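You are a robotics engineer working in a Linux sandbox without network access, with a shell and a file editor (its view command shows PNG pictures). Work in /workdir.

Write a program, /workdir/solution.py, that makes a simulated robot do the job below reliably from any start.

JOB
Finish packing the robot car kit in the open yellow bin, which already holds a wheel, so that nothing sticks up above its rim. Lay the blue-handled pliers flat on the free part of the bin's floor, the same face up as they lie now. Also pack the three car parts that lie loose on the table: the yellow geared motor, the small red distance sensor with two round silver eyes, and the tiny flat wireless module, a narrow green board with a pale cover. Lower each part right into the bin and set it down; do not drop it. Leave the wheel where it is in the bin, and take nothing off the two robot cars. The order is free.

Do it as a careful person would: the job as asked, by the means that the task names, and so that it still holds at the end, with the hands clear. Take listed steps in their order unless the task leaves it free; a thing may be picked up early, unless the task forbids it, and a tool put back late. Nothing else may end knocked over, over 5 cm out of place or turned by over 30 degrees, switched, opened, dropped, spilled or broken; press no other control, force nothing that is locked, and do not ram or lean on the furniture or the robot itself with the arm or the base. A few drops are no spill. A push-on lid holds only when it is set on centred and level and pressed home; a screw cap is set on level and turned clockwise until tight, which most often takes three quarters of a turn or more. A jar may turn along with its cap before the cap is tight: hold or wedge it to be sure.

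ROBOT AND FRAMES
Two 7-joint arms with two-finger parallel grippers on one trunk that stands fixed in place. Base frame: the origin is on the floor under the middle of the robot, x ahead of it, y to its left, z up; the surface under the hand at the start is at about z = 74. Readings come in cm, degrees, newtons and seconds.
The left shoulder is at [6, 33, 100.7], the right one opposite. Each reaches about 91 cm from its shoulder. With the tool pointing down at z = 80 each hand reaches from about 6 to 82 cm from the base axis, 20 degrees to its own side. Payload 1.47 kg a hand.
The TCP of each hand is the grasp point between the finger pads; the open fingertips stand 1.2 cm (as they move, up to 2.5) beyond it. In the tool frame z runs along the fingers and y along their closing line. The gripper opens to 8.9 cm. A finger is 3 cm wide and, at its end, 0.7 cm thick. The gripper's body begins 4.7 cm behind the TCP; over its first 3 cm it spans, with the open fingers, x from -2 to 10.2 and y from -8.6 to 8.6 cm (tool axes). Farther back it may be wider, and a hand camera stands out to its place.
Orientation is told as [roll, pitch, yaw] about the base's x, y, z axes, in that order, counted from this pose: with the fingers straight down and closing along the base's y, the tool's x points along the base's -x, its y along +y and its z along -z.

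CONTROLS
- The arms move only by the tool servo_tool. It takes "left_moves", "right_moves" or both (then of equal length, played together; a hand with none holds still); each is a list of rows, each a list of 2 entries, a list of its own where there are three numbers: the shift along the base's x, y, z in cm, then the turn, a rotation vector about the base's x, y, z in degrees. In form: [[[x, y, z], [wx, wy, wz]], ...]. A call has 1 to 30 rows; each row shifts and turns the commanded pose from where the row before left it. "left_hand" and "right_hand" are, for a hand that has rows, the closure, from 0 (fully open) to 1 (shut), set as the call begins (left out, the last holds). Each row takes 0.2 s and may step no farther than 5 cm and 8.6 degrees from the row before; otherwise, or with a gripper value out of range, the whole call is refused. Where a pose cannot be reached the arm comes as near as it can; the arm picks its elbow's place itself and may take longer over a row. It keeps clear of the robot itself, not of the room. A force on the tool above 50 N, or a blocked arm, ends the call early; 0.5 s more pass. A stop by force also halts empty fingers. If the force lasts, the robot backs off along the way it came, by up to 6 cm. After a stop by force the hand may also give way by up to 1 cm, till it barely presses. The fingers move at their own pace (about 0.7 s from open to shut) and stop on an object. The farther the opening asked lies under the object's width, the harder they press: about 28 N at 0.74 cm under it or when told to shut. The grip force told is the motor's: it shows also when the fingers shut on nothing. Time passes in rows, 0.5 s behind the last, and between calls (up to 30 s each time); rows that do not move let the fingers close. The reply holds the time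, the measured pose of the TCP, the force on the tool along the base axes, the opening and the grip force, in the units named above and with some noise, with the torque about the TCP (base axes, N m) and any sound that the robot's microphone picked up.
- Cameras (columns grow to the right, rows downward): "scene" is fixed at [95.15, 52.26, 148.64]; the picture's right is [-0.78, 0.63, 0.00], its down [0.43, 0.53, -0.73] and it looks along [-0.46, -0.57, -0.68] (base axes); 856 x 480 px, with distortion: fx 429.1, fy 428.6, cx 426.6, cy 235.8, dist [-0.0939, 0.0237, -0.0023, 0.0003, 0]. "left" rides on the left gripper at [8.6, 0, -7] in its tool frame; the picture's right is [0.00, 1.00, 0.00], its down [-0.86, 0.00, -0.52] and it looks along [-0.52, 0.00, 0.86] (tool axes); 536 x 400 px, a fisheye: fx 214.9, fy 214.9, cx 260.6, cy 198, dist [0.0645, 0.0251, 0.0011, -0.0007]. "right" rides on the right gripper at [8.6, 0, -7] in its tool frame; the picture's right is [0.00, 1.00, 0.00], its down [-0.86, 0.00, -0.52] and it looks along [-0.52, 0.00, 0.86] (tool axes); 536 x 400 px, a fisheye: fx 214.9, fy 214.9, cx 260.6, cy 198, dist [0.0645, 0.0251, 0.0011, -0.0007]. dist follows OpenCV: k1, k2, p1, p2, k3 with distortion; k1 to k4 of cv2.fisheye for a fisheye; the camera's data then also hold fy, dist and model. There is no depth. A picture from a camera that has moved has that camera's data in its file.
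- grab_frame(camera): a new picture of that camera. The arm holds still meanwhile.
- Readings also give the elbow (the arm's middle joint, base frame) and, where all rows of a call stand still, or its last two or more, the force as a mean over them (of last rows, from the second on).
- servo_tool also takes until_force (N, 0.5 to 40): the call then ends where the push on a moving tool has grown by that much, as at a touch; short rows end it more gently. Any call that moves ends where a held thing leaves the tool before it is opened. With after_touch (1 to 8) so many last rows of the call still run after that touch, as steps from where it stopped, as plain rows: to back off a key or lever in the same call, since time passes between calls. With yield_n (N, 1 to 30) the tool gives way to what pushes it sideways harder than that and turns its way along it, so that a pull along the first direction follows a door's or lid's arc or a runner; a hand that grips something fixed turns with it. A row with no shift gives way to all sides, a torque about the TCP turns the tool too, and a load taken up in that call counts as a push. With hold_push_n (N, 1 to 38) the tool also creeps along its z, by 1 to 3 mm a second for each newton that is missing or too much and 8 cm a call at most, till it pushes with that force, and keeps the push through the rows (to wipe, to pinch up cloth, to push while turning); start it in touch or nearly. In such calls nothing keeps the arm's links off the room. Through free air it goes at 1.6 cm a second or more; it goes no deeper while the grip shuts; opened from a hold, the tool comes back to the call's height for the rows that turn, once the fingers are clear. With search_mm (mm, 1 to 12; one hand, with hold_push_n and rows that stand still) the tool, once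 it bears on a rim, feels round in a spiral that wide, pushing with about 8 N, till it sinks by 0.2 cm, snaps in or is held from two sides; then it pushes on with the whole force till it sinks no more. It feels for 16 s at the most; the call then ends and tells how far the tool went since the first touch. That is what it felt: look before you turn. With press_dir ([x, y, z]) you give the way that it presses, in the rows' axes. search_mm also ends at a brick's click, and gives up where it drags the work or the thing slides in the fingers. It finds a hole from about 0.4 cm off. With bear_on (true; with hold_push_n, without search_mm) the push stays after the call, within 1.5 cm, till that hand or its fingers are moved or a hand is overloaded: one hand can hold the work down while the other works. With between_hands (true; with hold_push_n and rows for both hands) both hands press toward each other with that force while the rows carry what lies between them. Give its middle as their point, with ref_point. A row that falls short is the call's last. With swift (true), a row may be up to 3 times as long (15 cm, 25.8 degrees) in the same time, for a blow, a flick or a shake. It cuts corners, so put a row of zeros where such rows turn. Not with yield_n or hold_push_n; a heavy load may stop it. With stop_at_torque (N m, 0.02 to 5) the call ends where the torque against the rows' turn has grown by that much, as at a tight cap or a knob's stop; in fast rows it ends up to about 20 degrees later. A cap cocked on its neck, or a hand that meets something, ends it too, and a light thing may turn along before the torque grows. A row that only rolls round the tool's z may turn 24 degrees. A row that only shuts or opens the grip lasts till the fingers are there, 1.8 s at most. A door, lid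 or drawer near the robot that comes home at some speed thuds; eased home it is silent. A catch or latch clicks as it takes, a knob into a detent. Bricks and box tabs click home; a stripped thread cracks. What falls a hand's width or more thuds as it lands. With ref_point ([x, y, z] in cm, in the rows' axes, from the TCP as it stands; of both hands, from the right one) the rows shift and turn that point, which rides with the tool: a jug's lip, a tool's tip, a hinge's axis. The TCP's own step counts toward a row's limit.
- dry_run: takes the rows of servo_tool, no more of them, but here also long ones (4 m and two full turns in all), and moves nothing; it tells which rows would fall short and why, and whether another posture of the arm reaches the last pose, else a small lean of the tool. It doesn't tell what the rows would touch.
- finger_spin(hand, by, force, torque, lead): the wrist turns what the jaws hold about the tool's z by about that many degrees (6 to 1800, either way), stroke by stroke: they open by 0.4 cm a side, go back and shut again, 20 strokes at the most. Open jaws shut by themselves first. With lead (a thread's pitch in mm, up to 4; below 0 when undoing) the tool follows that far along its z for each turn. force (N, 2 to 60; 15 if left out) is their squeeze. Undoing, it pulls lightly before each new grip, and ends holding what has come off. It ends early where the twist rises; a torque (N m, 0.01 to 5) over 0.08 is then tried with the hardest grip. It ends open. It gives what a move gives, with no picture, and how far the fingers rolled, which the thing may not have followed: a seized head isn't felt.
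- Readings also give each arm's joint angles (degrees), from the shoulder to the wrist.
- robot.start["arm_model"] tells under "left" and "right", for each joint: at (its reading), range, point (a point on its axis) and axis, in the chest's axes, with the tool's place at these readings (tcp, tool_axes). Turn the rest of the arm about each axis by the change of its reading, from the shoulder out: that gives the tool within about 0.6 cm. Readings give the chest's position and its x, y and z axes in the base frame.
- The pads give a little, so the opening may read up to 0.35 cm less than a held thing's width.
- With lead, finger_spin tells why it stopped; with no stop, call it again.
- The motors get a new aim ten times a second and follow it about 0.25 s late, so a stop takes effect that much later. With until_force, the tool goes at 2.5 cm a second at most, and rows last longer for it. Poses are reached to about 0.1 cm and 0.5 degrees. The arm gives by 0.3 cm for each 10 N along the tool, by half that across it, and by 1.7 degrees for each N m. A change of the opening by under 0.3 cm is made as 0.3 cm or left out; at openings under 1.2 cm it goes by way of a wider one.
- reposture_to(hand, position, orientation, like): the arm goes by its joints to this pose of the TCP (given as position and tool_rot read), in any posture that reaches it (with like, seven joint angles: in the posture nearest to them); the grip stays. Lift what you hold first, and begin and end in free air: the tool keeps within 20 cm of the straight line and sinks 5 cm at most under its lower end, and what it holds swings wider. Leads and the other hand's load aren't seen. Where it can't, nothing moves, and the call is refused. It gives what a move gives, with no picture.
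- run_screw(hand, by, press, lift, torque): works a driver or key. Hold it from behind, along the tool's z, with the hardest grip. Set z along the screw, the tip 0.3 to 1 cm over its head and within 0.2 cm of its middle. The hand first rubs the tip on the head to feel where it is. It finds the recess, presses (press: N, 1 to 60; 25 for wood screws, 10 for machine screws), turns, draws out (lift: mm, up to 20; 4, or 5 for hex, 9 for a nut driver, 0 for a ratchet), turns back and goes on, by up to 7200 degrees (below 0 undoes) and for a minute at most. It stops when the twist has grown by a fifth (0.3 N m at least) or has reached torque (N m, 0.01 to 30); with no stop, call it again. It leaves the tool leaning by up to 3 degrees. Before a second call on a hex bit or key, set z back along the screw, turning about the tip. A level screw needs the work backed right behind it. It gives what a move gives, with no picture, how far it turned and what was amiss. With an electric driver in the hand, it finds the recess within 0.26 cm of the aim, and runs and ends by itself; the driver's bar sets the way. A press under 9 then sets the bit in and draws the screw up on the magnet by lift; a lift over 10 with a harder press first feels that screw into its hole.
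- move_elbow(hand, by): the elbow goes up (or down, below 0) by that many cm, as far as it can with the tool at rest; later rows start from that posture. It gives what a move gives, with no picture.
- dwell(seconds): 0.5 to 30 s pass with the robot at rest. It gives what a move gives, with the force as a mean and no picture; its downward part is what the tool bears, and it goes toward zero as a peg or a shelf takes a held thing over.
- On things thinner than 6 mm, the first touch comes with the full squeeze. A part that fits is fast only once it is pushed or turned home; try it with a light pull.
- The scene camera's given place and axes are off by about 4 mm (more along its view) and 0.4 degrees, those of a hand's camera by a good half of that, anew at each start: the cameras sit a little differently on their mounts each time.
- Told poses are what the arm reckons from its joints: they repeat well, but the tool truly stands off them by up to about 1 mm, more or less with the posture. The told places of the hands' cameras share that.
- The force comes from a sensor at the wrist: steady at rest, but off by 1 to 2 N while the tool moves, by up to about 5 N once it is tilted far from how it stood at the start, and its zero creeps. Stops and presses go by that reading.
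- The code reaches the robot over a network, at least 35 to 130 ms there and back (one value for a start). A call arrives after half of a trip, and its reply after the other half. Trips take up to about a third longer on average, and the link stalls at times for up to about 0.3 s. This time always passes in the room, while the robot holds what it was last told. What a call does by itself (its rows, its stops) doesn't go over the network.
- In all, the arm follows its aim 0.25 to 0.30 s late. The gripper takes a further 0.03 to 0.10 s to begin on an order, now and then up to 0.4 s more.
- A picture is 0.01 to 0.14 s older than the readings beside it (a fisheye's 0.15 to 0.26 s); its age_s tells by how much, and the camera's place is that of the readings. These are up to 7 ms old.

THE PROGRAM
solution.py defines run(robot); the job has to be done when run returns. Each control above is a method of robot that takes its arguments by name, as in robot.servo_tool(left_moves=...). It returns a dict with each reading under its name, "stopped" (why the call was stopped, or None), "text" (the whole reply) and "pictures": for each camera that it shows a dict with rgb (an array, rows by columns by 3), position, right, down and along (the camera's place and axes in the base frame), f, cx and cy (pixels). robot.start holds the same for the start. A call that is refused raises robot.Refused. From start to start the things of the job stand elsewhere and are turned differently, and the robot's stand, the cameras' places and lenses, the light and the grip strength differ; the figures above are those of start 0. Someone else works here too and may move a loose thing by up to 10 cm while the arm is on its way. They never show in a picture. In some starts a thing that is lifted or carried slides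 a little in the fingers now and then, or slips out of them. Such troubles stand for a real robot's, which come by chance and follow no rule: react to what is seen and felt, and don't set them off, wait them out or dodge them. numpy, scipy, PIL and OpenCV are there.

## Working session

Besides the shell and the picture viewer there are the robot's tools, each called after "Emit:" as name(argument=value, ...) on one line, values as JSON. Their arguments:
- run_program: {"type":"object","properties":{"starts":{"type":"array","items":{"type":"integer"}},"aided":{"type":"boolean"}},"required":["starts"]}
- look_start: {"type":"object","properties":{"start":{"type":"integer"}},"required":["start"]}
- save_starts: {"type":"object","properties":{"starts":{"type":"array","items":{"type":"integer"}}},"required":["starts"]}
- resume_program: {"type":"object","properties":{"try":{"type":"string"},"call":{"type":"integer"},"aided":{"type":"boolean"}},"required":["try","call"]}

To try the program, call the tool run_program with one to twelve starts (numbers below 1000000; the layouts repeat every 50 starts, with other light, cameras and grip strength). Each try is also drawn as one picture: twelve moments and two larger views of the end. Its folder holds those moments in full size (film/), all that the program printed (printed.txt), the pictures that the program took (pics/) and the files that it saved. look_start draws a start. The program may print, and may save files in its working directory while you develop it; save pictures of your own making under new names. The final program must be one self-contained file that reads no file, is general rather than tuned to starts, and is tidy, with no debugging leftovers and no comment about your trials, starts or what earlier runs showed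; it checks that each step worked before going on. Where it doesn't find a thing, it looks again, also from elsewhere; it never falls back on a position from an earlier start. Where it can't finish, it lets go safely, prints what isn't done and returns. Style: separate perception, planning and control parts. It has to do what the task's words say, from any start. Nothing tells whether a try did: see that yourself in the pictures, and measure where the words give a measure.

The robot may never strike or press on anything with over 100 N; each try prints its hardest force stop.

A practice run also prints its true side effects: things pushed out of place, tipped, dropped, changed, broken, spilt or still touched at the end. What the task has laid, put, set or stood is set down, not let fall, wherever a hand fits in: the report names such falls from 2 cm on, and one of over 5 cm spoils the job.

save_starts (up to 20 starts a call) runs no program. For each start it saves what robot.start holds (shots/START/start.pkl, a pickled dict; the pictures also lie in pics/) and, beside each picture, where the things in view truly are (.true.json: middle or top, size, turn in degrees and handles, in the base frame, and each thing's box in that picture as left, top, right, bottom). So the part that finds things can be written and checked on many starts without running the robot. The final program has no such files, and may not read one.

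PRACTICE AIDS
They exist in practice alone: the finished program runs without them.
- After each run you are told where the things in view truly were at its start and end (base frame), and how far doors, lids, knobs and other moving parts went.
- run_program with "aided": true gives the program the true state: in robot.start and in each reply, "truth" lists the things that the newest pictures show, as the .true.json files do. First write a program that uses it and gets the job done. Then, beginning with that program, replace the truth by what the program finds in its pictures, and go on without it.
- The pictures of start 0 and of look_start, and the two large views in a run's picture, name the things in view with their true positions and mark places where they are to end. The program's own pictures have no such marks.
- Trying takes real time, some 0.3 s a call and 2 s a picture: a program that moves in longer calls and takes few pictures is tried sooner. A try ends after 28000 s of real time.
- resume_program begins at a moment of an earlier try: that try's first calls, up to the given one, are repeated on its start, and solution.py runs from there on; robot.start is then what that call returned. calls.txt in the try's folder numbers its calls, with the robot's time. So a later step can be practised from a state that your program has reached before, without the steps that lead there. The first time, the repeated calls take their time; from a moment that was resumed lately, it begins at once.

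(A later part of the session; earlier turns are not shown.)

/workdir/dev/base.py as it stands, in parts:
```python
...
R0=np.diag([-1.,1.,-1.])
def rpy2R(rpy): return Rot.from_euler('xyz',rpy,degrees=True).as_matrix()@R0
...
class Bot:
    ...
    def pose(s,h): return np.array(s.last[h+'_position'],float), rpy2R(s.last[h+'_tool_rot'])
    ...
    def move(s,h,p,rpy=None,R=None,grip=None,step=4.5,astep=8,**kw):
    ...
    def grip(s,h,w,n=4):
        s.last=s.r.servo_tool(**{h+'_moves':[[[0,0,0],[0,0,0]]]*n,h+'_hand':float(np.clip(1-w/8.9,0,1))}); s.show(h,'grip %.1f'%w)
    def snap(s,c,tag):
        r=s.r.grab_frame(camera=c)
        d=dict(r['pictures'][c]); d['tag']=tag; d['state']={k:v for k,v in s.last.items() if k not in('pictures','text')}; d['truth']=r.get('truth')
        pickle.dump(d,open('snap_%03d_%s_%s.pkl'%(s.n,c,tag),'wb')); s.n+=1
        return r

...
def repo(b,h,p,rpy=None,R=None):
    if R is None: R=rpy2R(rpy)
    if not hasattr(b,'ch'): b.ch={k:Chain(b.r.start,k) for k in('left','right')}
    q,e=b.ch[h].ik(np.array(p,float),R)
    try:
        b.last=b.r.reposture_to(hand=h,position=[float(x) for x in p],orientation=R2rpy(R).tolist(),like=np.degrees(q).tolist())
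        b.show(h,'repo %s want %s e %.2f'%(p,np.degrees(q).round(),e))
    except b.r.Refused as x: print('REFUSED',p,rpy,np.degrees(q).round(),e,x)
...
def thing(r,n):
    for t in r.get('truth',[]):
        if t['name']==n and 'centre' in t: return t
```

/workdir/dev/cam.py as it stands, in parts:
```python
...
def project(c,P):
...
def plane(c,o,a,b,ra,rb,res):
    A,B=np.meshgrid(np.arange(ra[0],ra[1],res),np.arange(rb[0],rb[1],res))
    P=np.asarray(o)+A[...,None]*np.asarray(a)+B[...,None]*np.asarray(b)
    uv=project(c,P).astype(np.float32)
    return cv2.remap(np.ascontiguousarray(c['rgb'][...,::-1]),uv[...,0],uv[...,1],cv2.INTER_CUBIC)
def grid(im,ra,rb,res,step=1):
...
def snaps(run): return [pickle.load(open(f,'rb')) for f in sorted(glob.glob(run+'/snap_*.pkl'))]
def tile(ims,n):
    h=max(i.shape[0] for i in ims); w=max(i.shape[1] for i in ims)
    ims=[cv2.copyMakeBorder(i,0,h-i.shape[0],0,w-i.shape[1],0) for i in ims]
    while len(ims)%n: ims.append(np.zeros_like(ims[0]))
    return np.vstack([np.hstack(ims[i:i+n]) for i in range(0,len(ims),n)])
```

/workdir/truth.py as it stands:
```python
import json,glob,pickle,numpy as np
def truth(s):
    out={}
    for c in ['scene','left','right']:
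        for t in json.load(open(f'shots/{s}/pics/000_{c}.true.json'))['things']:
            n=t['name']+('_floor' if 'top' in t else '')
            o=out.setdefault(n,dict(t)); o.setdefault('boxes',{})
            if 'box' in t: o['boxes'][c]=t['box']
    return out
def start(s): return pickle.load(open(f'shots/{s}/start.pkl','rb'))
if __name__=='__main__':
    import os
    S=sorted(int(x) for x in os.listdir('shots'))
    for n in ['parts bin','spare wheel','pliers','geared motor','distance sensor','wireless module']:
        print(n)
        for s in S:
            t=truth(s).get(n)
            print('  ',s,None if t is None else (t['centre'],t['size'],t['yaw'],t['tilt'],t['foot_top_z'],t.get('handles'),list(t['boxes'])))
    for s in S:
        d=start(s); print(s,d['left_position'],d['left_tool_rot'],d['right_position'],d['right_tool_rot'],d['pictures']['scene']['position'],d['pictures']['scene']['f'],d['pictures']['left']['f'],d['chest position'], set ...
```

View /tmp/a.png

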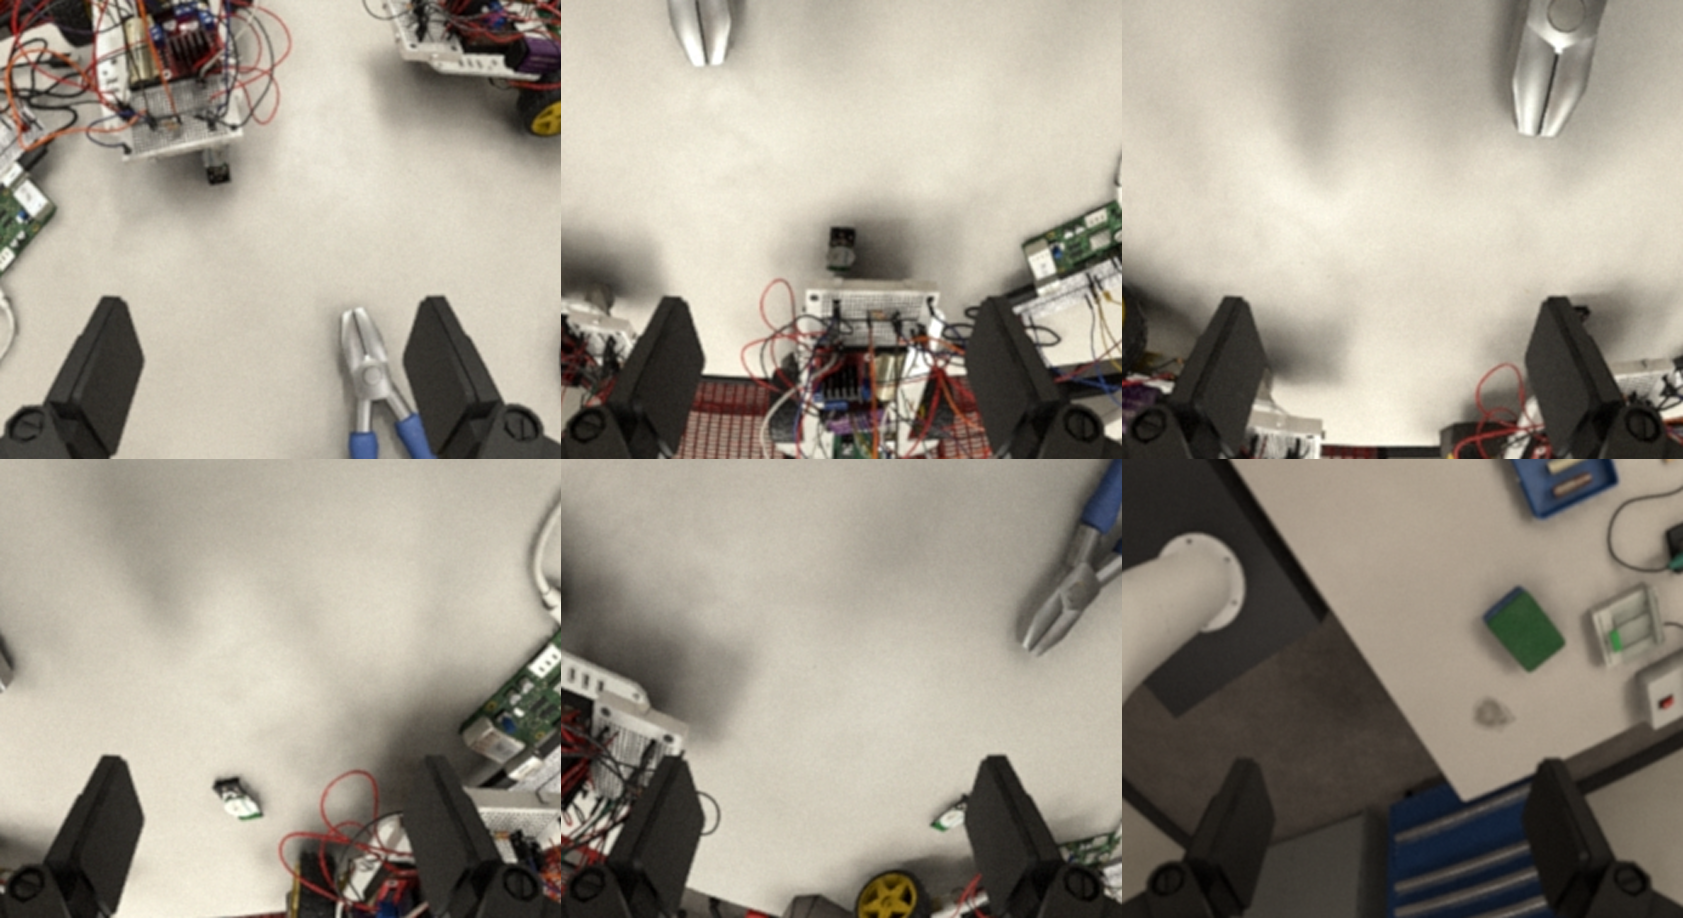

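```bash
cd /workdir
cat >> dev/base.py <<'E'
def ori(yaw,tilt=0,lean=0): return Rot.from_euler('ZYX',[yaw,tilt,lean],degrees=True).as_matrix()@R0
def tipz(w): return 1.2+np.sqrt(5.5**2-(w/2-.9)**2)-4.2
def short(b,h,tag):
    l=b.last; print(tag,l[h+'_position'],'F',l[h+'_force'],'w',l[h+'_grip_width'],l[h+'_grip_force'],l['stopped'])
def tell(b,cam,*names):
    r=b.snap(cam,'t')
    for n in names:
        t=thing(r,n); print('   ',n,t and (t['centre'],t['yaw'],t['tilt']))
    return r
def touch(b,h,d=1.5,f=2,step=0.08):
    b.last=b.r.servo_tool(**{h+'_moves':[[[0,0,-step],[0,0,0]]]*int(d/step)},until_force=f); short(b,h,'touch')
E
cat > solution.py <<'E'
import sys,os
sys.path.insert(0,'/workdir/dev')
from base import *
def run(robot):
    b=Bot(robot); b.show=lambda *a:None
    def drag(h,name,xy,top,yaw,tilt,d,push):
        R=ori(yaw,tilt); e=R@[-1.5,0,2.5]
        b.grip(h,0.4)
        b.repo(h,np.r_[xy,92]-e,R=R)
        b.move(h,np.r_[xy,top+0.8]-e,R=R); touch(b,h); print('edge z',b.pose(h)[0][2]+e[2]); tell(b,h,name)
        n=20
        b.last=robot.servo_tool(**{h+'_moves':[[[d[0]/n,d[1]/n,0],[0,0,0]]]*n},hold_push_n=push,press_dir=[0,0,-1]); short(b,h,'drag')
        b.move(h,b.pose(h)[0]+[0,0,8]); b.grip(h,8.9); r=tell(b,h,name); b.move(h,b.pose(h)[0]+[0,0,8]); return thing(r,name)
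    def grab(h,name,xy,yaw,w,lift=0.1):
        R=ori(yaw)
        b.grip(h,w); b.repo(h,[*xy,92],R=R); b.move(h,[*xy,74.8+tipz(w)],R=R); touch(b,h)
        b.move(h,b.pose(h)[0]+[0,0,lift]); short(b,h,'up')
        b.grip(h,0,2); short(b,h,'shut'); b.move(h,b.pose(h)[0]+[0,0,5]); short(b,h,'lifted'); tell(b,h,name)
        b.move(h,b.pose(h)[0]+[0,0,-4.4]); touch(b,h); b.grip(h,w); b.move(h,b.pose(h)[0]+[0,0,15]); tell(b,h,name)
    t=drag('left','wireless module',[76,24.9],74.5,175,45,[-5,-3],3)
    grab('left','wireless module',t['centre'][:2],t['yaw']-12+180,4)
    b.repo('left',[28,45,110],[0,0,120])
    grab('right','geared motor',[44.5,-20.7],-82,4.5,0.4)
    t=drag('right','distance sensor',[79.8,-9.9],76.1,-160,20,[-2,7],2)
    a=np.radians(136); j=np.array([70.7,2.8])+3.5*np.array([np.cos(a),np.sin(a)])+0.7*np.array([-np.sin(a),np.cos(a)])
    t=drag('right','pliers',j,75.3,-150,30,[-6,-1],4)
E
```

```text
(no output)
```

Emit:
run_program(starts=[0], aided=true)

```text
start 0: the program ran to its end; ended at 102 s after 57 calls; force stops 0; side effects: none; picture: runs/007_start0/film.png
truly, at the start (base frame, cm): pliers middle [70.7, 2.8, 74.8], turned 136.0 degrees; parts bin top [46.0, 10.0, 74.4], turned 0.0 degrees; wireless module middle [76.0, 24.9, 74.3], turned 48.0 degrees; parts bin middle [46.0, 10.0, 80.2], turned 0.0 degrees; geared motor middle [44.5, -20.7, 75.1], turned -172.0 degrees; distance sensor middle [79.8, -9.9, 74.9], turned 125.0 degrees; spare wheel middle [49.4, 15.5, 75.6], turned -90.0 degrees
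truly, at the end (base frame, cm): pliers middle [66.5, 3.8, 74.8], turned 168.0 degrees; wireless module middle [75.8, 24.6, 74.3], turned 51.0 degrees; parts bin middle [44.6, 8.6, 80.2], turned -3.0 degrees; distance sensor middle [79.8, -9.9, 74.9], turned 125.0 degrees; insulating tape middle [69.0, -9.0, 74.9], turned -90.0 degrees; empty tape core middle [63.5, -15.5, 74.9], turned -90.0 degrees; marker pen middle [63.0, 26.0, 74.9], turned -70.0 degrees; tester plunger middle [67.5, -22.3, 75.9], slid to -0.0 (shut 0.0, open 0.8); jumper wire middle [90.0, -10.0, 80.9]; jumper wire middle [92.9, 12.3, 82.7]; jumper wire middle [92.3, -6.3, 81.5]; jumper wire middle [90.2, -10.4, 80.3]; jumper wire middle [93.0, -5.3, 81.4]; parked car battery clip middle [91.4, -9.4, 80.0], turned -81.0 degrees; jumper wire middle [93.9, 10.6, 80.9]; jumper wire middle [92.1, -12.5, 86.1]
truly, parts that move: upload button slides from 0 (shut) to 1 (open) mm: -0 at the start, -0 to -0 on the way, -0 at the end; caster fork turns from 0 (shut) to 360 (open) degrees: -0.3 at the start, -0.3 to -0.3 on the way, -0.3 at the end; caster wheel turns from 0 (shut) to 360 (open) degrees: 2.8 at the start, 2.8 to 2.8 on the way, 2.8 at the end; kitchen scale tare button slides from 0 (shut) to 2 (open) mm: -0 at the start, -0 to -0 on the way, -0 at the end; tester plunger slides from 0 (shut) to 8 (open) mm: -0 at the start, -0 to -0 on the way, -0 at the end; test wheel turns from 0 (shut) to 360 (open) degrees: -0 at the start, -0 to -0 on the way, -0 at the end; drive wheel turns from 0 (shut) to 360 (open) degrees: -0 at the start, -0 to -0 on the way, -0 at the end
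now lies on the row's line, as far along as the tool got
edge z 74.47157287525381
    wireless module ([76.0, 24.9, 74.3], 48.0, 0)
drag [70.42, 22.1, 76.76] F [1.5, 0.9, 3.4] w 0.39 0.2 None
    wireless module ([75.7, 24.7, 74.3], 48.0, 0)
touch [75.64, 24.7, 76.35] F [-0.4, 0.3, 0.5] w 3.96 0.1 stopped in row 12 (left hand): the force on the tool changed by as much as was asked; the commanded pose now lies on the row's line, as far along as the tool got
up [75.63, 24.71, 76.45] F [-0.1, 0.0, 0.1] w 3.96 0.1 None
shut [75.63, 24.71, 76.45] F [-0.2, -0.2, 0.2] w 1.59 28.2 None
lifted [75.66, 24.7, 81.42] F [0.3, -0.1, 0.2] w 1.59 27.6 None
    wireless module ([75.7, 24.7, 79.3], 51.0, 1)
touch [75.74, 24.57, 76.46] F [0.1, 0.1, 0.3] w 1.59 28.3 stopped in row 11 (left hand): the force on the tool changed by as much as was asked; the commanded pose now lies on the row's line, as far along as the tool got
    wireless module ([75.8, 24.6, 74.3], 51.0, 0)
touch [44.53, -20.69, 76.38] F [-0.2, -0.2, 0.3] w 4.53 0.2 stopped in row 12 (right hand): the force on the tool changed by as much as was asked; the commanded pose now lies on the row's line, as far along as the tool got
up [44.53, -20.7, 76.77] F [-0.1, -0.1, 0.3] w 4.53 0.0 None
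shut [44.54, -20.7, 76.77] F [0.1, -0.1, 0.5] w 1.83 28.1 None
lifted [44.5, -20.68, 81.82] F [-0.1, -0.2, 0.5] w 1.83 27.6 None
    geared motor ([44.5, -20.7, 80.1], -172.0, 1)
touch [44.54, -20.66, 76.77] F [0.2, -0.1, 0.3] w 1.83 27.8 stopped in row 10 (right hand): the force on the tool changed by as much as was asked; the commanded pose now lies on the row's line, as far along as the tool got
    geared motor ([44.5, -20.7, 75.1], -172.0, 0)
touch [80.33, -9.7, 78.88] F [0.5, 0.0, 1.4] w 0.48 0.2 stopped in row 14 (right hand): the force on the tool changed by as much as was asked; the commanded pose now lies on the row's line, as far along as the tool got
edge z 76.01773823304673
    distance sensor ([79.8, -9.9, 74.9], 125.0, 17)
drag [78.4, -2.75, 77.74] F [0.4, -1.9, 2.8] w 0.45 0.1 None
    distance sensor ([79.8, -9.9, 74.9], 125.0, 17)
touch [67.66, 4.77, 77.74] F [0.1, -0.3, 1.7] w 0.48 0.0 stopped in row 18 (right hand): the force on the tool changed by as much as was asked; the commanded pose now lies on the row's line, as far along as the tool got
edge z 74.8249364905389
    pliers ([70.6, 2.9, 74.8], 137.0, 1)
drag [61.85, 3.8, 77.21] F [2.4, -0.6, 2.3] w 0.33 0.0 None
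    pliers ([66.5, 3.8, 74.8], 168.0, 1)
```

```bash
cd /workdir; R=$(ls -d runs/* | tail -1); cut -c1-200 $R/printed.txt; cd dev;  python3 -c "
from cam import *
S=snaps('../$R')
cv2.imwrite('/tmp/a.png',tile([s['rgb'][100:330,130:400,::-1] for s in S],5))
"
```

```text
touch [75.33, 25.02, 77.3] F [0.2, 0.0, 0.4] w 0.36 0.0 stopped in row 15 (left hand): the force on the tool changed by as much as was asked; the commanded pose now lies on the row's line, as far alon
edge z 74.47157287525381
    wireless module ([76.0, 24.9, 74.3], 48.0, 0)
drag [70.42, 22.1, 76.76] F [1.5, 0.9, 3.4] w 0.39 0.2 None
    wireless module ([75.7, 24.7, 74.3], 48.0, 0)
touch [75.64, 24.7, 76.35] F [-0.4, 0.3, 0.5] w 3.96 0.1 stopped in row 12 (left hand): the force on the tool changed by as much as was asked; the commanded pose now lies on the row's line, as far alo
up [75.63, 24.71, 76.45] F [-0.1, 0.0, 0.1] w 3.96 0.1 None
shut [75.63, 24.71, 76.45] F [-0.2, -0.2, 0.2] w 1.59 28.2 None
lifted [75.66, 24.7, 81.42] F [0.3, -0.1, 0.2] w 1.59 27.6 None
    wireless module ([75.7, 24.7, 79.3], 51.0, 1)
touch [75.74, 24.57, 76.46] F [0.1, 0.1, 0.3] w 1.59 28.3 stopped in row 11 (left hand): the force on the tool changed by as much as was asked; the commanded pose now lies on the row's line, as far al
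    wireless module ([75.8, 24.6, 74.3], 51.0, 0)
touch [44.53, -20.69, 76.38] F [-0.2, -0.2, 0.3] w 4.53 0.2 stopped in row 12 (right hand): the force on the tool changed by as much as was asked; the commanded pose now lies on the row's line, as far
up [44.53, -20.7, 76.77] F [-0.1, -0.1, 0.3] w 4.53 0.0 None
shut [44.54, -20.7, 76.77] F [0.1, -0.1, 0.5] w 1.83 28.1 None
lifted [44.5, -20.68, 81.82] F [-0.1, -0.2, 0.5] w 1.83 27.6 None
    geared motor ([44.5, -20.7, 80.1], -172.0, 1)
touch [44.54, -20.66, 76.77] F [0.2, -0.1, 0.3] w 1.83 27.8 stopped in row 10 (right hand): the force on the tool changed by as much as was asked; the commanded pose now lies on the row's line, as far
    geared motor ([44.5, -20.7, 75.1], -172.0, 0)
touch [80.33, -9.7, 78.88] F [0.5, 0.0, 1.4] w 0.48 0.2 stopped in row 14 (right hand): the force on the tool changed by as much as was asked; the commanded pose now lies on the row's line, as far alo
edge z 76.01773823304673
    distance sensor ([79.8, -9.9, 74.9], 125.0, 17)
drag [78.4, -2.75, 77.74] F [0.4, -1.9, 2.8] w 0.45 0.1 None
    distance sensor ([79.8, -9.9, 74.9], 125.0, 17)
touch [67.66, 4.77, 77.74] F [0.1, -0.3, 1.7] w 0.48 0.0 stopped in row 18 (right hand): the force on the tool changed by as much as was asked; the commanded pose now lies on the row's line, as far al
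edge z 74.8249364905389
    pliers ([70.6, 2.9, 74.8], 137.0, 1)
drag [61.85, 3.8, 77.21] F [2.4, -0.6, 2.3] w 0.33 0.0 None
    pliers ([66.5, 3.8, 74.8], 168.0, 1)
```

View /tmp/a.png

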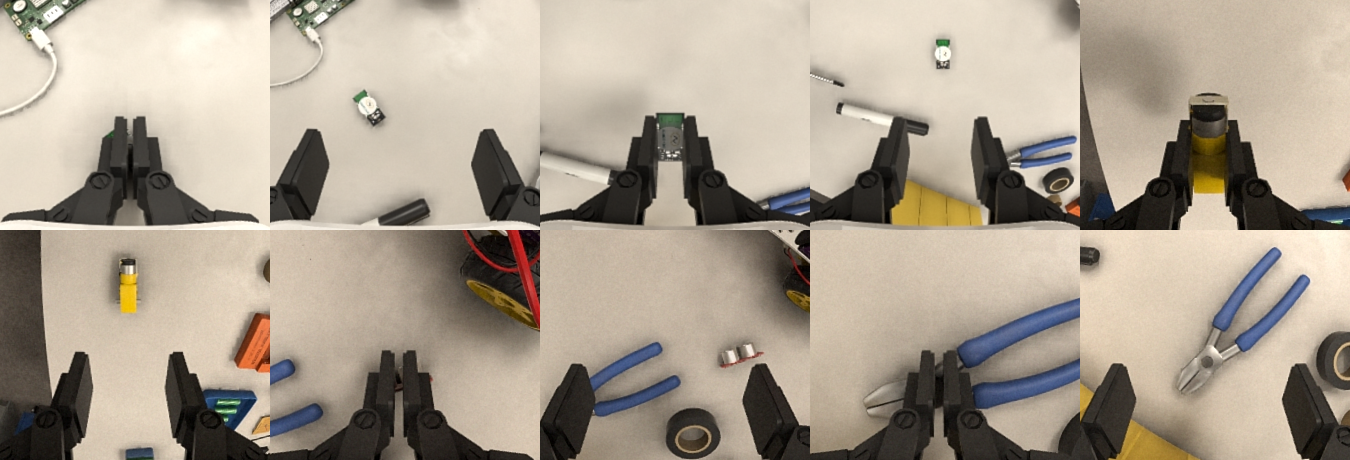

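```bash
cd /workdir
sed -i "s/l\[h+'_grip_force'\],l\['stopped'\])$/l[h+'_grip_force'],'T',l[h+'_ft_torque'],(l['stopped'] or '')[:18])/" dev/base.py
cat > solution.py <<'E'
import sys,os
sys.path.insert(0,'/workdir/dev')
from base import *
def run(robot):
    b=Bot(robot); b.show=lambda *a:None
    def grab(h,name,xy,yaw,w,tilt=0,lean=0,lift=0.05,slide=(0,0,0),up=4,keep=False,pad=0):
        R=ori(yaw,tilt,lean); e=R@[pad,0,tipz(w)]; low=max(-(R@[a,c*(w/2+.7),tipz(w)])[2] for a in(-1.5,1.5) for c in(-1,1))
        p=np.r_[np.array(xy)-e[:2],74+low]
        b.grip(h,w); b.repo(h,p+[0,0,17],R=R); b.move(h,p+[0,0,.7],R=R); touch(b,h); print('  contact err',b.pose(h)[0][2]-p[2])
        b.move(h,b.pose(h)[0]+[0,0,lift])
        b.grip(h,0,2); short(b,h,'shut'); b.move(h,b.pose(h)[0]+[0,0,up],step=2); short(b,h,'lifted'); tell(b,h,name)
        if keep: return
        b.move(h,b.pose(h)[0]+slide,step=2)
        if up>.6: b.move(h,b.pose(h)[0]+[0,0,.6-up])
        touch(b,h); b.grip(h,w); b.move(h,b.pose(h)[0]+[0,0,15]); return thing(tell(b,h,name),name)
    M='wireless module'
    t=grab('left',M,[76,24.9],36+180,3.2,45,pad=-1.3,slide=(-2,-3,0))
    t=grab('left',M,t['centre'][:2],t['yaw']-12+180-35,3.8,50,pad=-1.3,slide=(2,0,0))
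    t=grab('left',M,t['centre'][:2],t['yaw']-12+90,5.2,45,pad=-1.3,slide=(0,2,0))
    b.repo('left',[28,45,110],[0,0,120])
    t=grab('right','distance sensor',[79.8,-9.9],125,3.8,12,lift=0.2,slide=(-2,0,0))
    t=grab('right','distance sensor',t['centre'][:2],t['yaw']+90,6.2,15,lift=0.2,slide=(1,2,0))
    def pl(c,yaw,u,v):
        a=np.radians(yaw); return np.array(c[:2])+u*np.array([np.cos(a),np.sin(a)])+(v+.8)*np.array([-np.sin(a),np.cos(a)])
    t=grab('right','pliers',pl([70.7,2.8],136,-3,2),136+30,3.2,10,up=0.1,slide=(-2,3,0))
    t=grab('right','pliers',pl(t['centre'],t['yaw'],4.2,0),t['yaw']+180,4.5,lift=0.1,up=16,keep=True)
    b.last=robot.dwell(seconds=3); short(b,'right','dwell'); tell(b,'right','pliers')
    b.move('right',[45,3.8,93],R=ori(-98,0,0),step=3,astep=6); tell(b,'right','pliers')
    b.move('right',[44.3,3.8,93],R=ori(-98,0,-10)); print(b.pose('right')[1][:,2]);tell(b,'right','pliers')
E
```

```text
(no output)
```

Emit:
run_program(starts=[0], aided=true)

```text
start 0: the program ran to its end; ended at 152 s after 98 calls; force stops 0; side effects: pliers tipped; parts bin was pushed out of place; pliers is still touched; pliers/arm is still touched; pliers doesn't lie flat; picture: runs/008_start0/film.png
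truly, at the start (base frame, cm): pliers middle [70.7, 2.8, 74.8], turned 136.0 degrees; parts bin top [46.0, 10.0, 74.4], turned 0.0 degrees; wireless module middle [76.0, 24.9, 74.3], turned 48.0 degrees; parts bin middle [46.0, 10.0, 80.2], turned 0.0 degrees; geared motor middle [44.5, -20.7, 75.1], turned -172.0 degrees; distance sensor middle [79.8, -9.9, 74.9], turned 125.0 degrees; spare wheel middle [49.4, 15.5, 75.6], turned -90.0 degrees
truly, at the end (base frame, cm): pliers middle [43.8, 0.3, 88.5], turned 65.0 degrees; parts bin top [38.2, 11.2, 74.4], turned -32.0 degrees; wireless module middle [76.2, 23.7, 74.3], turned 17.0 degrees; parts bin middle [38.2, 11.2, 80.2], turned -32.0 degrees; geared motor middle [44.5, -20.7, 75.1], turned -172.0 degrees; distance sensor middle [80.7, -8.1, 74.9], turned 125.0 degrees; spare wheel middle [44.0, 14.1, 75.6], turned -121.0 degrees; empty tape core middle [63.5, -15.5, 74.9], turned -90.0 degrees; insulating tape middle [69.0, -9.0, 74.9], turned -90.0 degrees; marker pen middle [63.0, 26.0, 74.9], turned -70.0 degrees; tester plunger middle [67.5, -22.3, 75.9], slid to -0.0 (shut 0.0, open 0.8); battery tester middle [67.5, -26.5, 75.3], turned -90.0 degrees; kitchen scale tare button middle [42.4, 68.5, 75.9], slid to -0.0 (shut 0.0, open 0.2)
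truly, parts that move: upload button slides from 0 (shut) to 1 (open) mm: -0 at the start, -0 to -0 on the way, -0 at the end; kitchen scale tare button slides from 0 (shut) to 2 (open) mm: -0 at the start, -0 to -0 on the way, -0 at the end; tester plunger slides from 0 (shut) to 8 (open) mm: -0 at the start, -0 to -0 on the way, -0 at the end; drive wheel turns from 0 (shut) to 360 (open) degrees: -0 at the start, -0 to -0 on the way, -0 at the end
 0.02, 0.0] 
    wireless module ([76.2, 21.6, 78.2], 17.0, 1)
touch [76.13, 24.36, 76.71] F [0.6, -0.3, 0.1] w 3.81 27.8 T [-0.01, 0.07, -0.02] stopped in row 11 
    wireless module ([76.2, 23.7, 74.3], 17.0, 0)
REFUSED [79.5127992  -9.48983474 93.66756673] None [ 24.  67. -12.  23.  -0.  80.  74.] 3.329471281010151 it found no way there; nothing moved
touch [57.29, -10.74, 96.96] F [0.1, 0.0, 0.5] w 3.75 0.1 T [0.03, 0.03, 0.02] 
  contact err 20.292433271848054
shut [57.27, -10.73, 97.17] F [0.1, 0.2, 0.5] w 0.0 22.6 T [0.0, 0.02, 0.02] 
lifted [57.14, -10.72, 100.11] F [-0.2, 0.0, 0.1] w 0.0 23.0 T [0.01, -0.01, 0.01] 
    distance sensor ([79.8, -9.9, 74.9], 125.0, 17)
touch [55.12, -10.75, 95.24] F [0.5, -0.3, 0.5] w 0.0 22.8 T [0.04, 0.09, 0.0] 
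    distance sensor ([79.8, -9.9, 74.9], 125.0, 17)
touch [79.43, -10.24, 76.42] F [-0.4, -0.5, 0.9] w 6.21 0.6 T [0.06, -0.02, 0.03] stopped in row 12 
  contact err 0.06047787506275881
shut [79.42, -10.2, 76.72] F [-0.4, -0.3, 3.1] w 4.53 28.3 T [0.07, 0.07, 0.03] 
lifted [79.38, -10.21, 80.64] F [0.0, -0.3, 0.3] w 4.53 27.9 T [0.04, 0.03, 0.02] 
    distance sensor ([79.8, -10.0, 78.8], 125.0, 17)
touch [80.3, -8.34, 76.71] F [-0.2, -0.3, 0.4] w 4.53 28.4 T [0.05, 0.01, 0.03] stopped in row 8 (
    distance sensor ([80.7, -8.1, 74.9], 125.0, 17)
touch [70.55, -1.18, 77.9] F [0.3, -0.7, 3.3] w 3.21 0.2 T [0.08, 0.01, 0.04] stopped in row 5 (
  contact err 1.221556163663891
shut [70.45, -1.05, 78.09] F [-0.1, 0.6, 5.5] w 0.0 22.1 T [0.16, 0.09, 0.03] 
lifted [70.45, -1.06, 78.09] F [0.2, 1.1, 4.7] w 0.0 22.0 T [0.14, 0.05, 0.02] 
    pliers ([70.3, 2.2, 74.8], 141.0, 1)
touch [68.61, 1.52, 78.16] F [0.4, -0.4, 1.6] w 0.0 21.3 T [0.06, 0.03, 0.02] stopped in row 4 (
    pliers ([69.1, 3.9, 74.8], 130.0, 1)
REFUSED [65.78745648  6.60315657 93.33174456] None [ 34.  65.   0.  23.  -0.  90. -96.] 0.947434252494231 it found no way there; nothing moved
touch [65.74, 6.64, 76.4] F [0.1, -0.4, 1.1] w 4.47 0.0 T [0.06, 0.04, 0.01] stopped in row 11 
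  contact err 0.06825544497863234
shut [65.74, 6.63, 76.53] F [0.3, -0.4, 1.0] w 3.21 28.2 T [0.09, 0.02, 0.03] 
lifted [65.59, 6.5, 87.37] F [0.1, -0.2, -1.6] w 2.4 27.1 T [0.09, 0.08, 0.02] 
    pliers ([68.5, 4.2, 82.9], 129.0, 60)
dwell [65.6, 6.5, 87.38] F [0.0, -0.1, -1.6] w 2.4 26.6 T [0.08, 0.06, 0.02] 
    pliers ([68.5, 4.2, 82.9], 129.0, 60)
    pliers ([45.2, 0.1, 88.5], 82.0, 60)
[-0.17572585  0.02216378 -0.98418961]
    pliers ([43.8, 0.2, 88.5], 65.0, 61)
```

```bash
cd /workdir; R=$(ls -d runs/* | tail -1); cut -c1-130 $R/printed.txt | head -32; cd dev;  python3 -c "
from cam import *
S=snaps('../$R')
cv2.imwrite('/tmp/a.png',tile([s['rgb'][100:330,130:400,::-1] for s in S],6))
"
```

```text
touch [75.34, 24.41, 76.77] F [0.2, 0.0, 0.8] w 3.15 0.0 T [-0.06, 0.06, 0.02] stopped in row 13 
  contact err -0.026800132617367467
shut [75.32, 24.44, 76.81] F [0.2, 0.0, 0.0] w 1.59 27.3 T [-0.09, 0.07, 0.02] 
lifted [75.37, 24.42, 80.72] F [0.0, 0.0, -0.3] w 1.59 28.2 T [-0.06, 0.03, 0.01] 
    wireless module ([76.0, 24.8, 78.3], 50.0, 2)
touch [73.41, 21.39, 76.79] F [0.5, 0.0, 0.4] w 1.59 27.6 T [-0.09, 0.09, 0.02] stopped in row 11 
    wireless module ([74.1, 21.8, 74.3], 50.0, 0)
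touch [73.02, 21.66, 76.63] F [-0.3, 0.0, 0.2] w 3.81 0.1 T [-0.11, 0.02, 0.01] stopped in row 12 
  contact err -0.06710936455547767
shut [73.13, 21.72, 76.81] F [0.2, -0.5, 2.5] w 1.59 28.3 T [-0.12, 0.03, 0.02] 
lifted [73.06, 21.74, 80.6] F [0.2, 0.0, -0.3] w 1.59 27.7 T [-0.12, 0.05, 0.0] 
    wireless module ([74.1, 21.7, 78.1], 15.0, 3)
touch [75.1, 21.73, 76.79] F [0.6, -0.1, 0.5] w 1.59 28.2 T [-0.12, 0.06, 0.0] stopped in row 8 (
    wireless module ([76.2, 21.7, 74.3], 16.0, 0)
touch [76.12, 22.4, 76.59] F [0.2, -0.1, 0.7] w 5.19 0.5 T [0.0, 0.0, 0.01] stopped in row 12 
  contact err -0.0479882300015646
shut [76.09, 22.4, 76.7] F [-0.5, -0.2, 2.7] w 3.81 27.9 T [0.02, 0.07, 0.01] 
lifted [76.09, 22.37, 80.58] F [0.2, -0.1, -0.4] w 3.81 27.6 T [-0.03, 0.02, 0.0] 
    wireless module ([76.2, 21.6, 78.2], 17.0, 1)
touch [76.13, 24.36, 76.71] F [0.6, -0.3, 0.1] w 3.81 27.8 T [-0.01, 0.07, -0.02] stopped in row 11 
    wireless module ([76.2, 23.7, 74.3], 17.0, 0)
REFUSED [79.5127992  -9.48983474 93.66756673] None [ 24.  67. -12.  23.  -0.  80.  74.] 3.329471281010151 it found no way there; n
touch [57.29, -10.74, 96.96] F [0.1, 0.0, 0.5] w 3.75 0.1 T [0.03, 0.03, 0.02] 
  contact err 20.292433271848054
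shut [57.27, -10.73, 97.17] F [0.1, 0.2, 0.5] w 0.0 22.6 T [0.0, 0.02, 0.02] 
lifted [57.14, -10.72, 100.11] F [-0.2, 0.0, 0.1] w 0.0 23.0 T [0.01, -0.01, 0.01] 
    distance sensor ([79.8, -9.9, 74.9], 125.0, 17)
touch [55.12, -10.75, 95.24] F [0.5, -0.3, 0.5] w 0.0 22.8 T [0.04, 0.09, 0.0] 
    distance sensor ([79.8, -9.9, 74.9], 125.0, 17)
touch [79.43, -10.24, 76.42] F [-0.4, -0.5, 0.9] w 6.21 0.6 T [0.06, -0.02, 0.03] stopped in row 12 
  contact err 0.06047787506275881
shut [79.42, -10.2, 76.72] F [-0.4, -0.3, 3.1] w 4.53 28.3 T [0.07, 0.07, 0.03] 
```

View /tmp/a.png

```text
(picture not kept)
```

```bash
cd /workdir
cd dev; python3 -c "
from cam import *
import sys; sys.path.insert(0,'..'); import os; os.chdir('..')
from truth import *
ims=[]
for s in (1,2,7,15):
    v=[v for v in snaps('runs/005_start%d'%s) if v['tag']=='pliers'][0]; t=truth(s)['pliers']; c=t['centre']; a=np.radians(t['yaw'])
    ims.append(grid(plane(v,[c[0],c[1],74.8],[np.cos(a),np.sin(a),0],[np.sin(a),-np.cos(a),0],(-10,10),(-5,3),0.03),(-10,10),(-5,3),0.03))
cv2.imwrite('/tmp/a.png',tile(ims,2))
"
```

```text
(no output)
```

View /tmp/a.png

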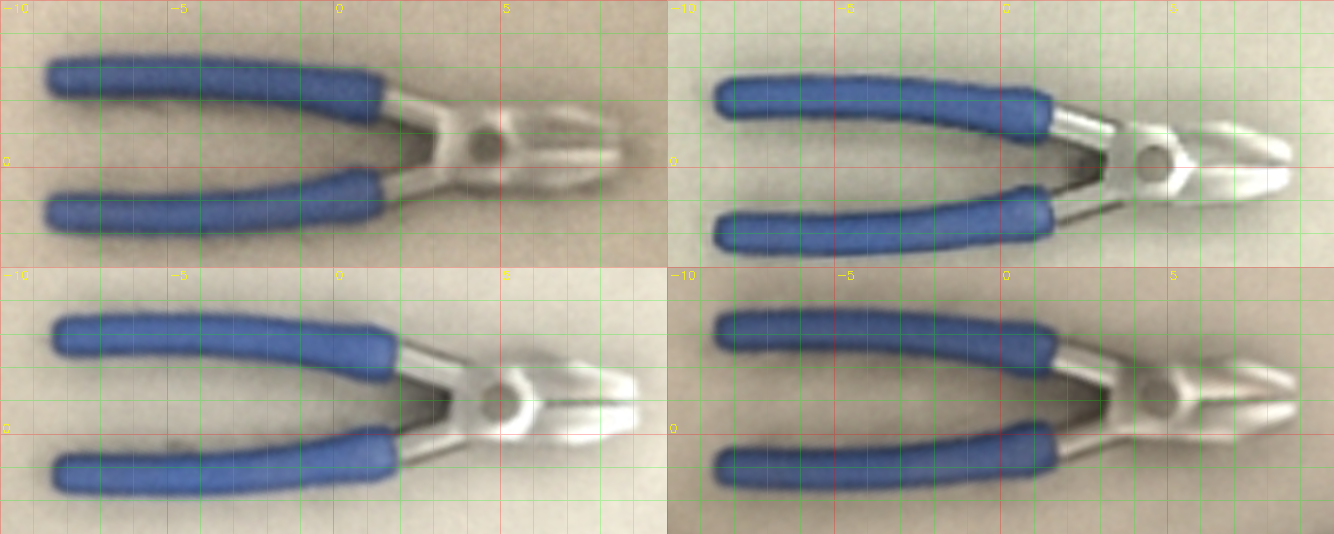

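```bash
cd /workdir; python3 -c "
import sys; sys.path.insert(0,'dev')
from cam import *
from base import *
from truth import *
ims=[]
for s in range(8):
    d=start(s)
    for h in ('left','right'):
        c=d['pictures'][h]; R=rpy2R(d[h+'_tool_rot']); p=np.array(d[h+'_position'])
        if s<4: print(s,h,(R.T@(c['position']-p)).round(2),(R.T@c['along']).round(3),(R.T@c['right']).round(3),c['cx'],c['cy'],c['f'],c['age_s'])
        im=cv2.resize(c['rgb'][...,::-1],None,fx=4,fy=4,interpolation=cv2.INTER_CUBIC)
        w=8.88
        for sg in(-1,1):
          for x in(-1.5,1.5):
            for y in (w/2,w/2+.7):
              uv=project(c,p+R@[x,sg*y,tipz(w)]); cv2.circle(im,tuple(int(round(a*4+1.5)) for a in uv),2,(0,0,255),-1)
        if h=='left': ims.append(np.hstack([im[215*4:295*4,150*4:200*4],im[215*4:295*4,322*4:372*4]]))
cv2.imwrite('/tmp/a.png',tile(ims,4))
"
```

```text
0 left [ 8.47  0.07 -7.09] [-0.516 -0.002  0.856] [-0.001  1.     0.002] 260.6 198.0 214.9 0.187
0 right [ 8.44  0.   -7.  ] [-0.517 -0.002  0.856] [-0.     1.     0.002] 260.6 198.0 214.9 0.242
1 left [ 8.67  0.01 -7.11] [-0.516 -0.     0.857] [-0.001  1.    -0.   ] 260.6 198.0 214.9 0.195
1 right [ 8.73  0.06 -7.  ] [-0.516 -0.001  0.857] [-0.     1.     0.001] 260.6 198.0 214.9 0.222
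2 left [ 8.74 -0.05 -7.12] [-0.518  0.001  0.855] [0.001 1.    0.   ] 260.6 198.0 214.9 0.214
2 right [ 8.78  0.   -6.97] [-0.519  0.001  0.855] [ 0.002  1.    -0.001] 260.6 198.0 214.9 0.232
3 left [ 8.62 -0.14 -7.11] [-0.518 -0.     0.855] [-0.001  1.    -0.   ] 260.6 198.0 214.9 0.203
3 right [ 8.7  -0.17 -6.97] [-0.517  0.     0.856] [0.001 1.    0.   ] 260.6 198.0 214.9 0.248
```

View /tmp/a.png

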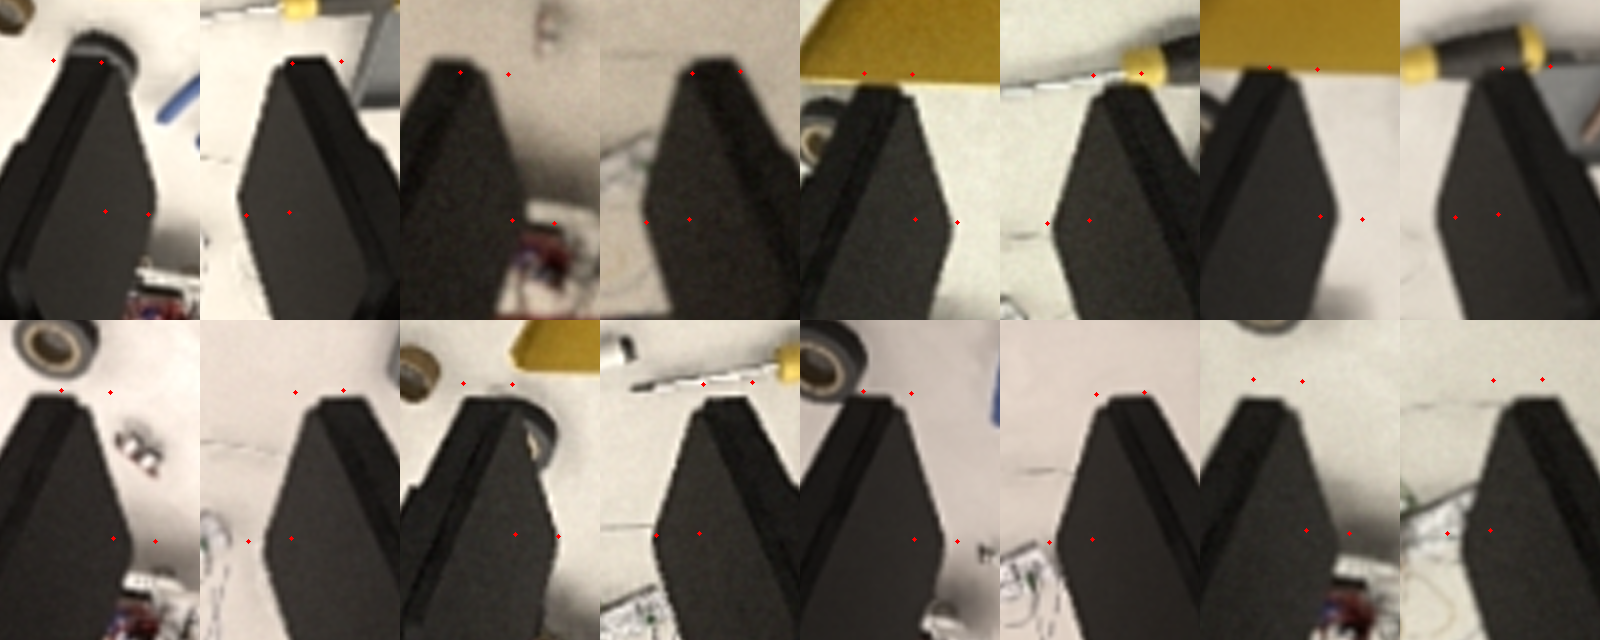

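```bash
cd /workdir
cat > solution.py <<'E'
import sys,os
sys.path.insert(0,'/workdir/dev')
from base import *
def run(robot):
    b=Bot(robot); b.show=lambda *a:None
    h='left'; name='pliers'
    def ft():
        r=robot.dwell(seconds=1.5); return np.array(r[h+'_force']),np.array(r[h+'_ft_torque'])
    def grab(t,u,v,w,dyaw=0,lift=0.1):
        print('--- u,v',u,v)
        a=np.radians(t['yaw']); ax=np.array([np.cos(a),np.sin(a)]); xy=np.array(t['centre'][:2])+u*ax+(v+.78)*np.array([-ax[1],ax[0]])
        R=ori(t['yaw']+dyaw); p=np.r_[xy,74+tipz(w)]
        b.grip(h,w); b.repo(h,p+[0,0,14],R=R); b.move(h,p+[0,0,1.9],R=R); F0,T0=ft(); touch(b,h,2.3); print('  contact err',round(b.pose(h)[0][2]-p[2],2))
        b.move(h,b.pose(h)[0]+[0,0,lift])
        b.grip(h,0,2); short(b,h,'shut'); tell(b,h,name); b.move(h,b.pose(h)[0]+[0,0,6],step=2); F,T=ft(); F=F-F0;T=T-T0
        print('  weight',F[2].round(2),'com',(100*np.array([-T[1],T[0]])/F[2]@np.array([ax,[-ax[1],ax[0]]]).T+[u,v]).round(1)); tell(b,h,name)
        q=b.pose(h)[0]
        b.move(h,q+[0,0,4]); b.move(h,q+[0,-5,4],R=ori(t['yaw']+dyaw+20)); b.move(h,q,R=R); short(b,h,'moved'); tell(b,h,name)
        b.move(h,b.pose(h)[0]+[0,0,-5.2],step=1)
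        touch(b,h); b.grip(h,w); b.move(h,b.pose(h)[0]+[0,0,12]); return thing(tell(b,h,name),name)
    t=thing(robot.start,name)
    t=grab(t,-2.2,1.9,2.3,-6)
    t=grab(t,-4,2.0,2.4,-2)
    t=grab(t,5.8,0,4,0,0.05)
    t=grab(t,1.5,0,6)
    t=grab(t,-4,0,7)
E
```

```text
(no output)
```

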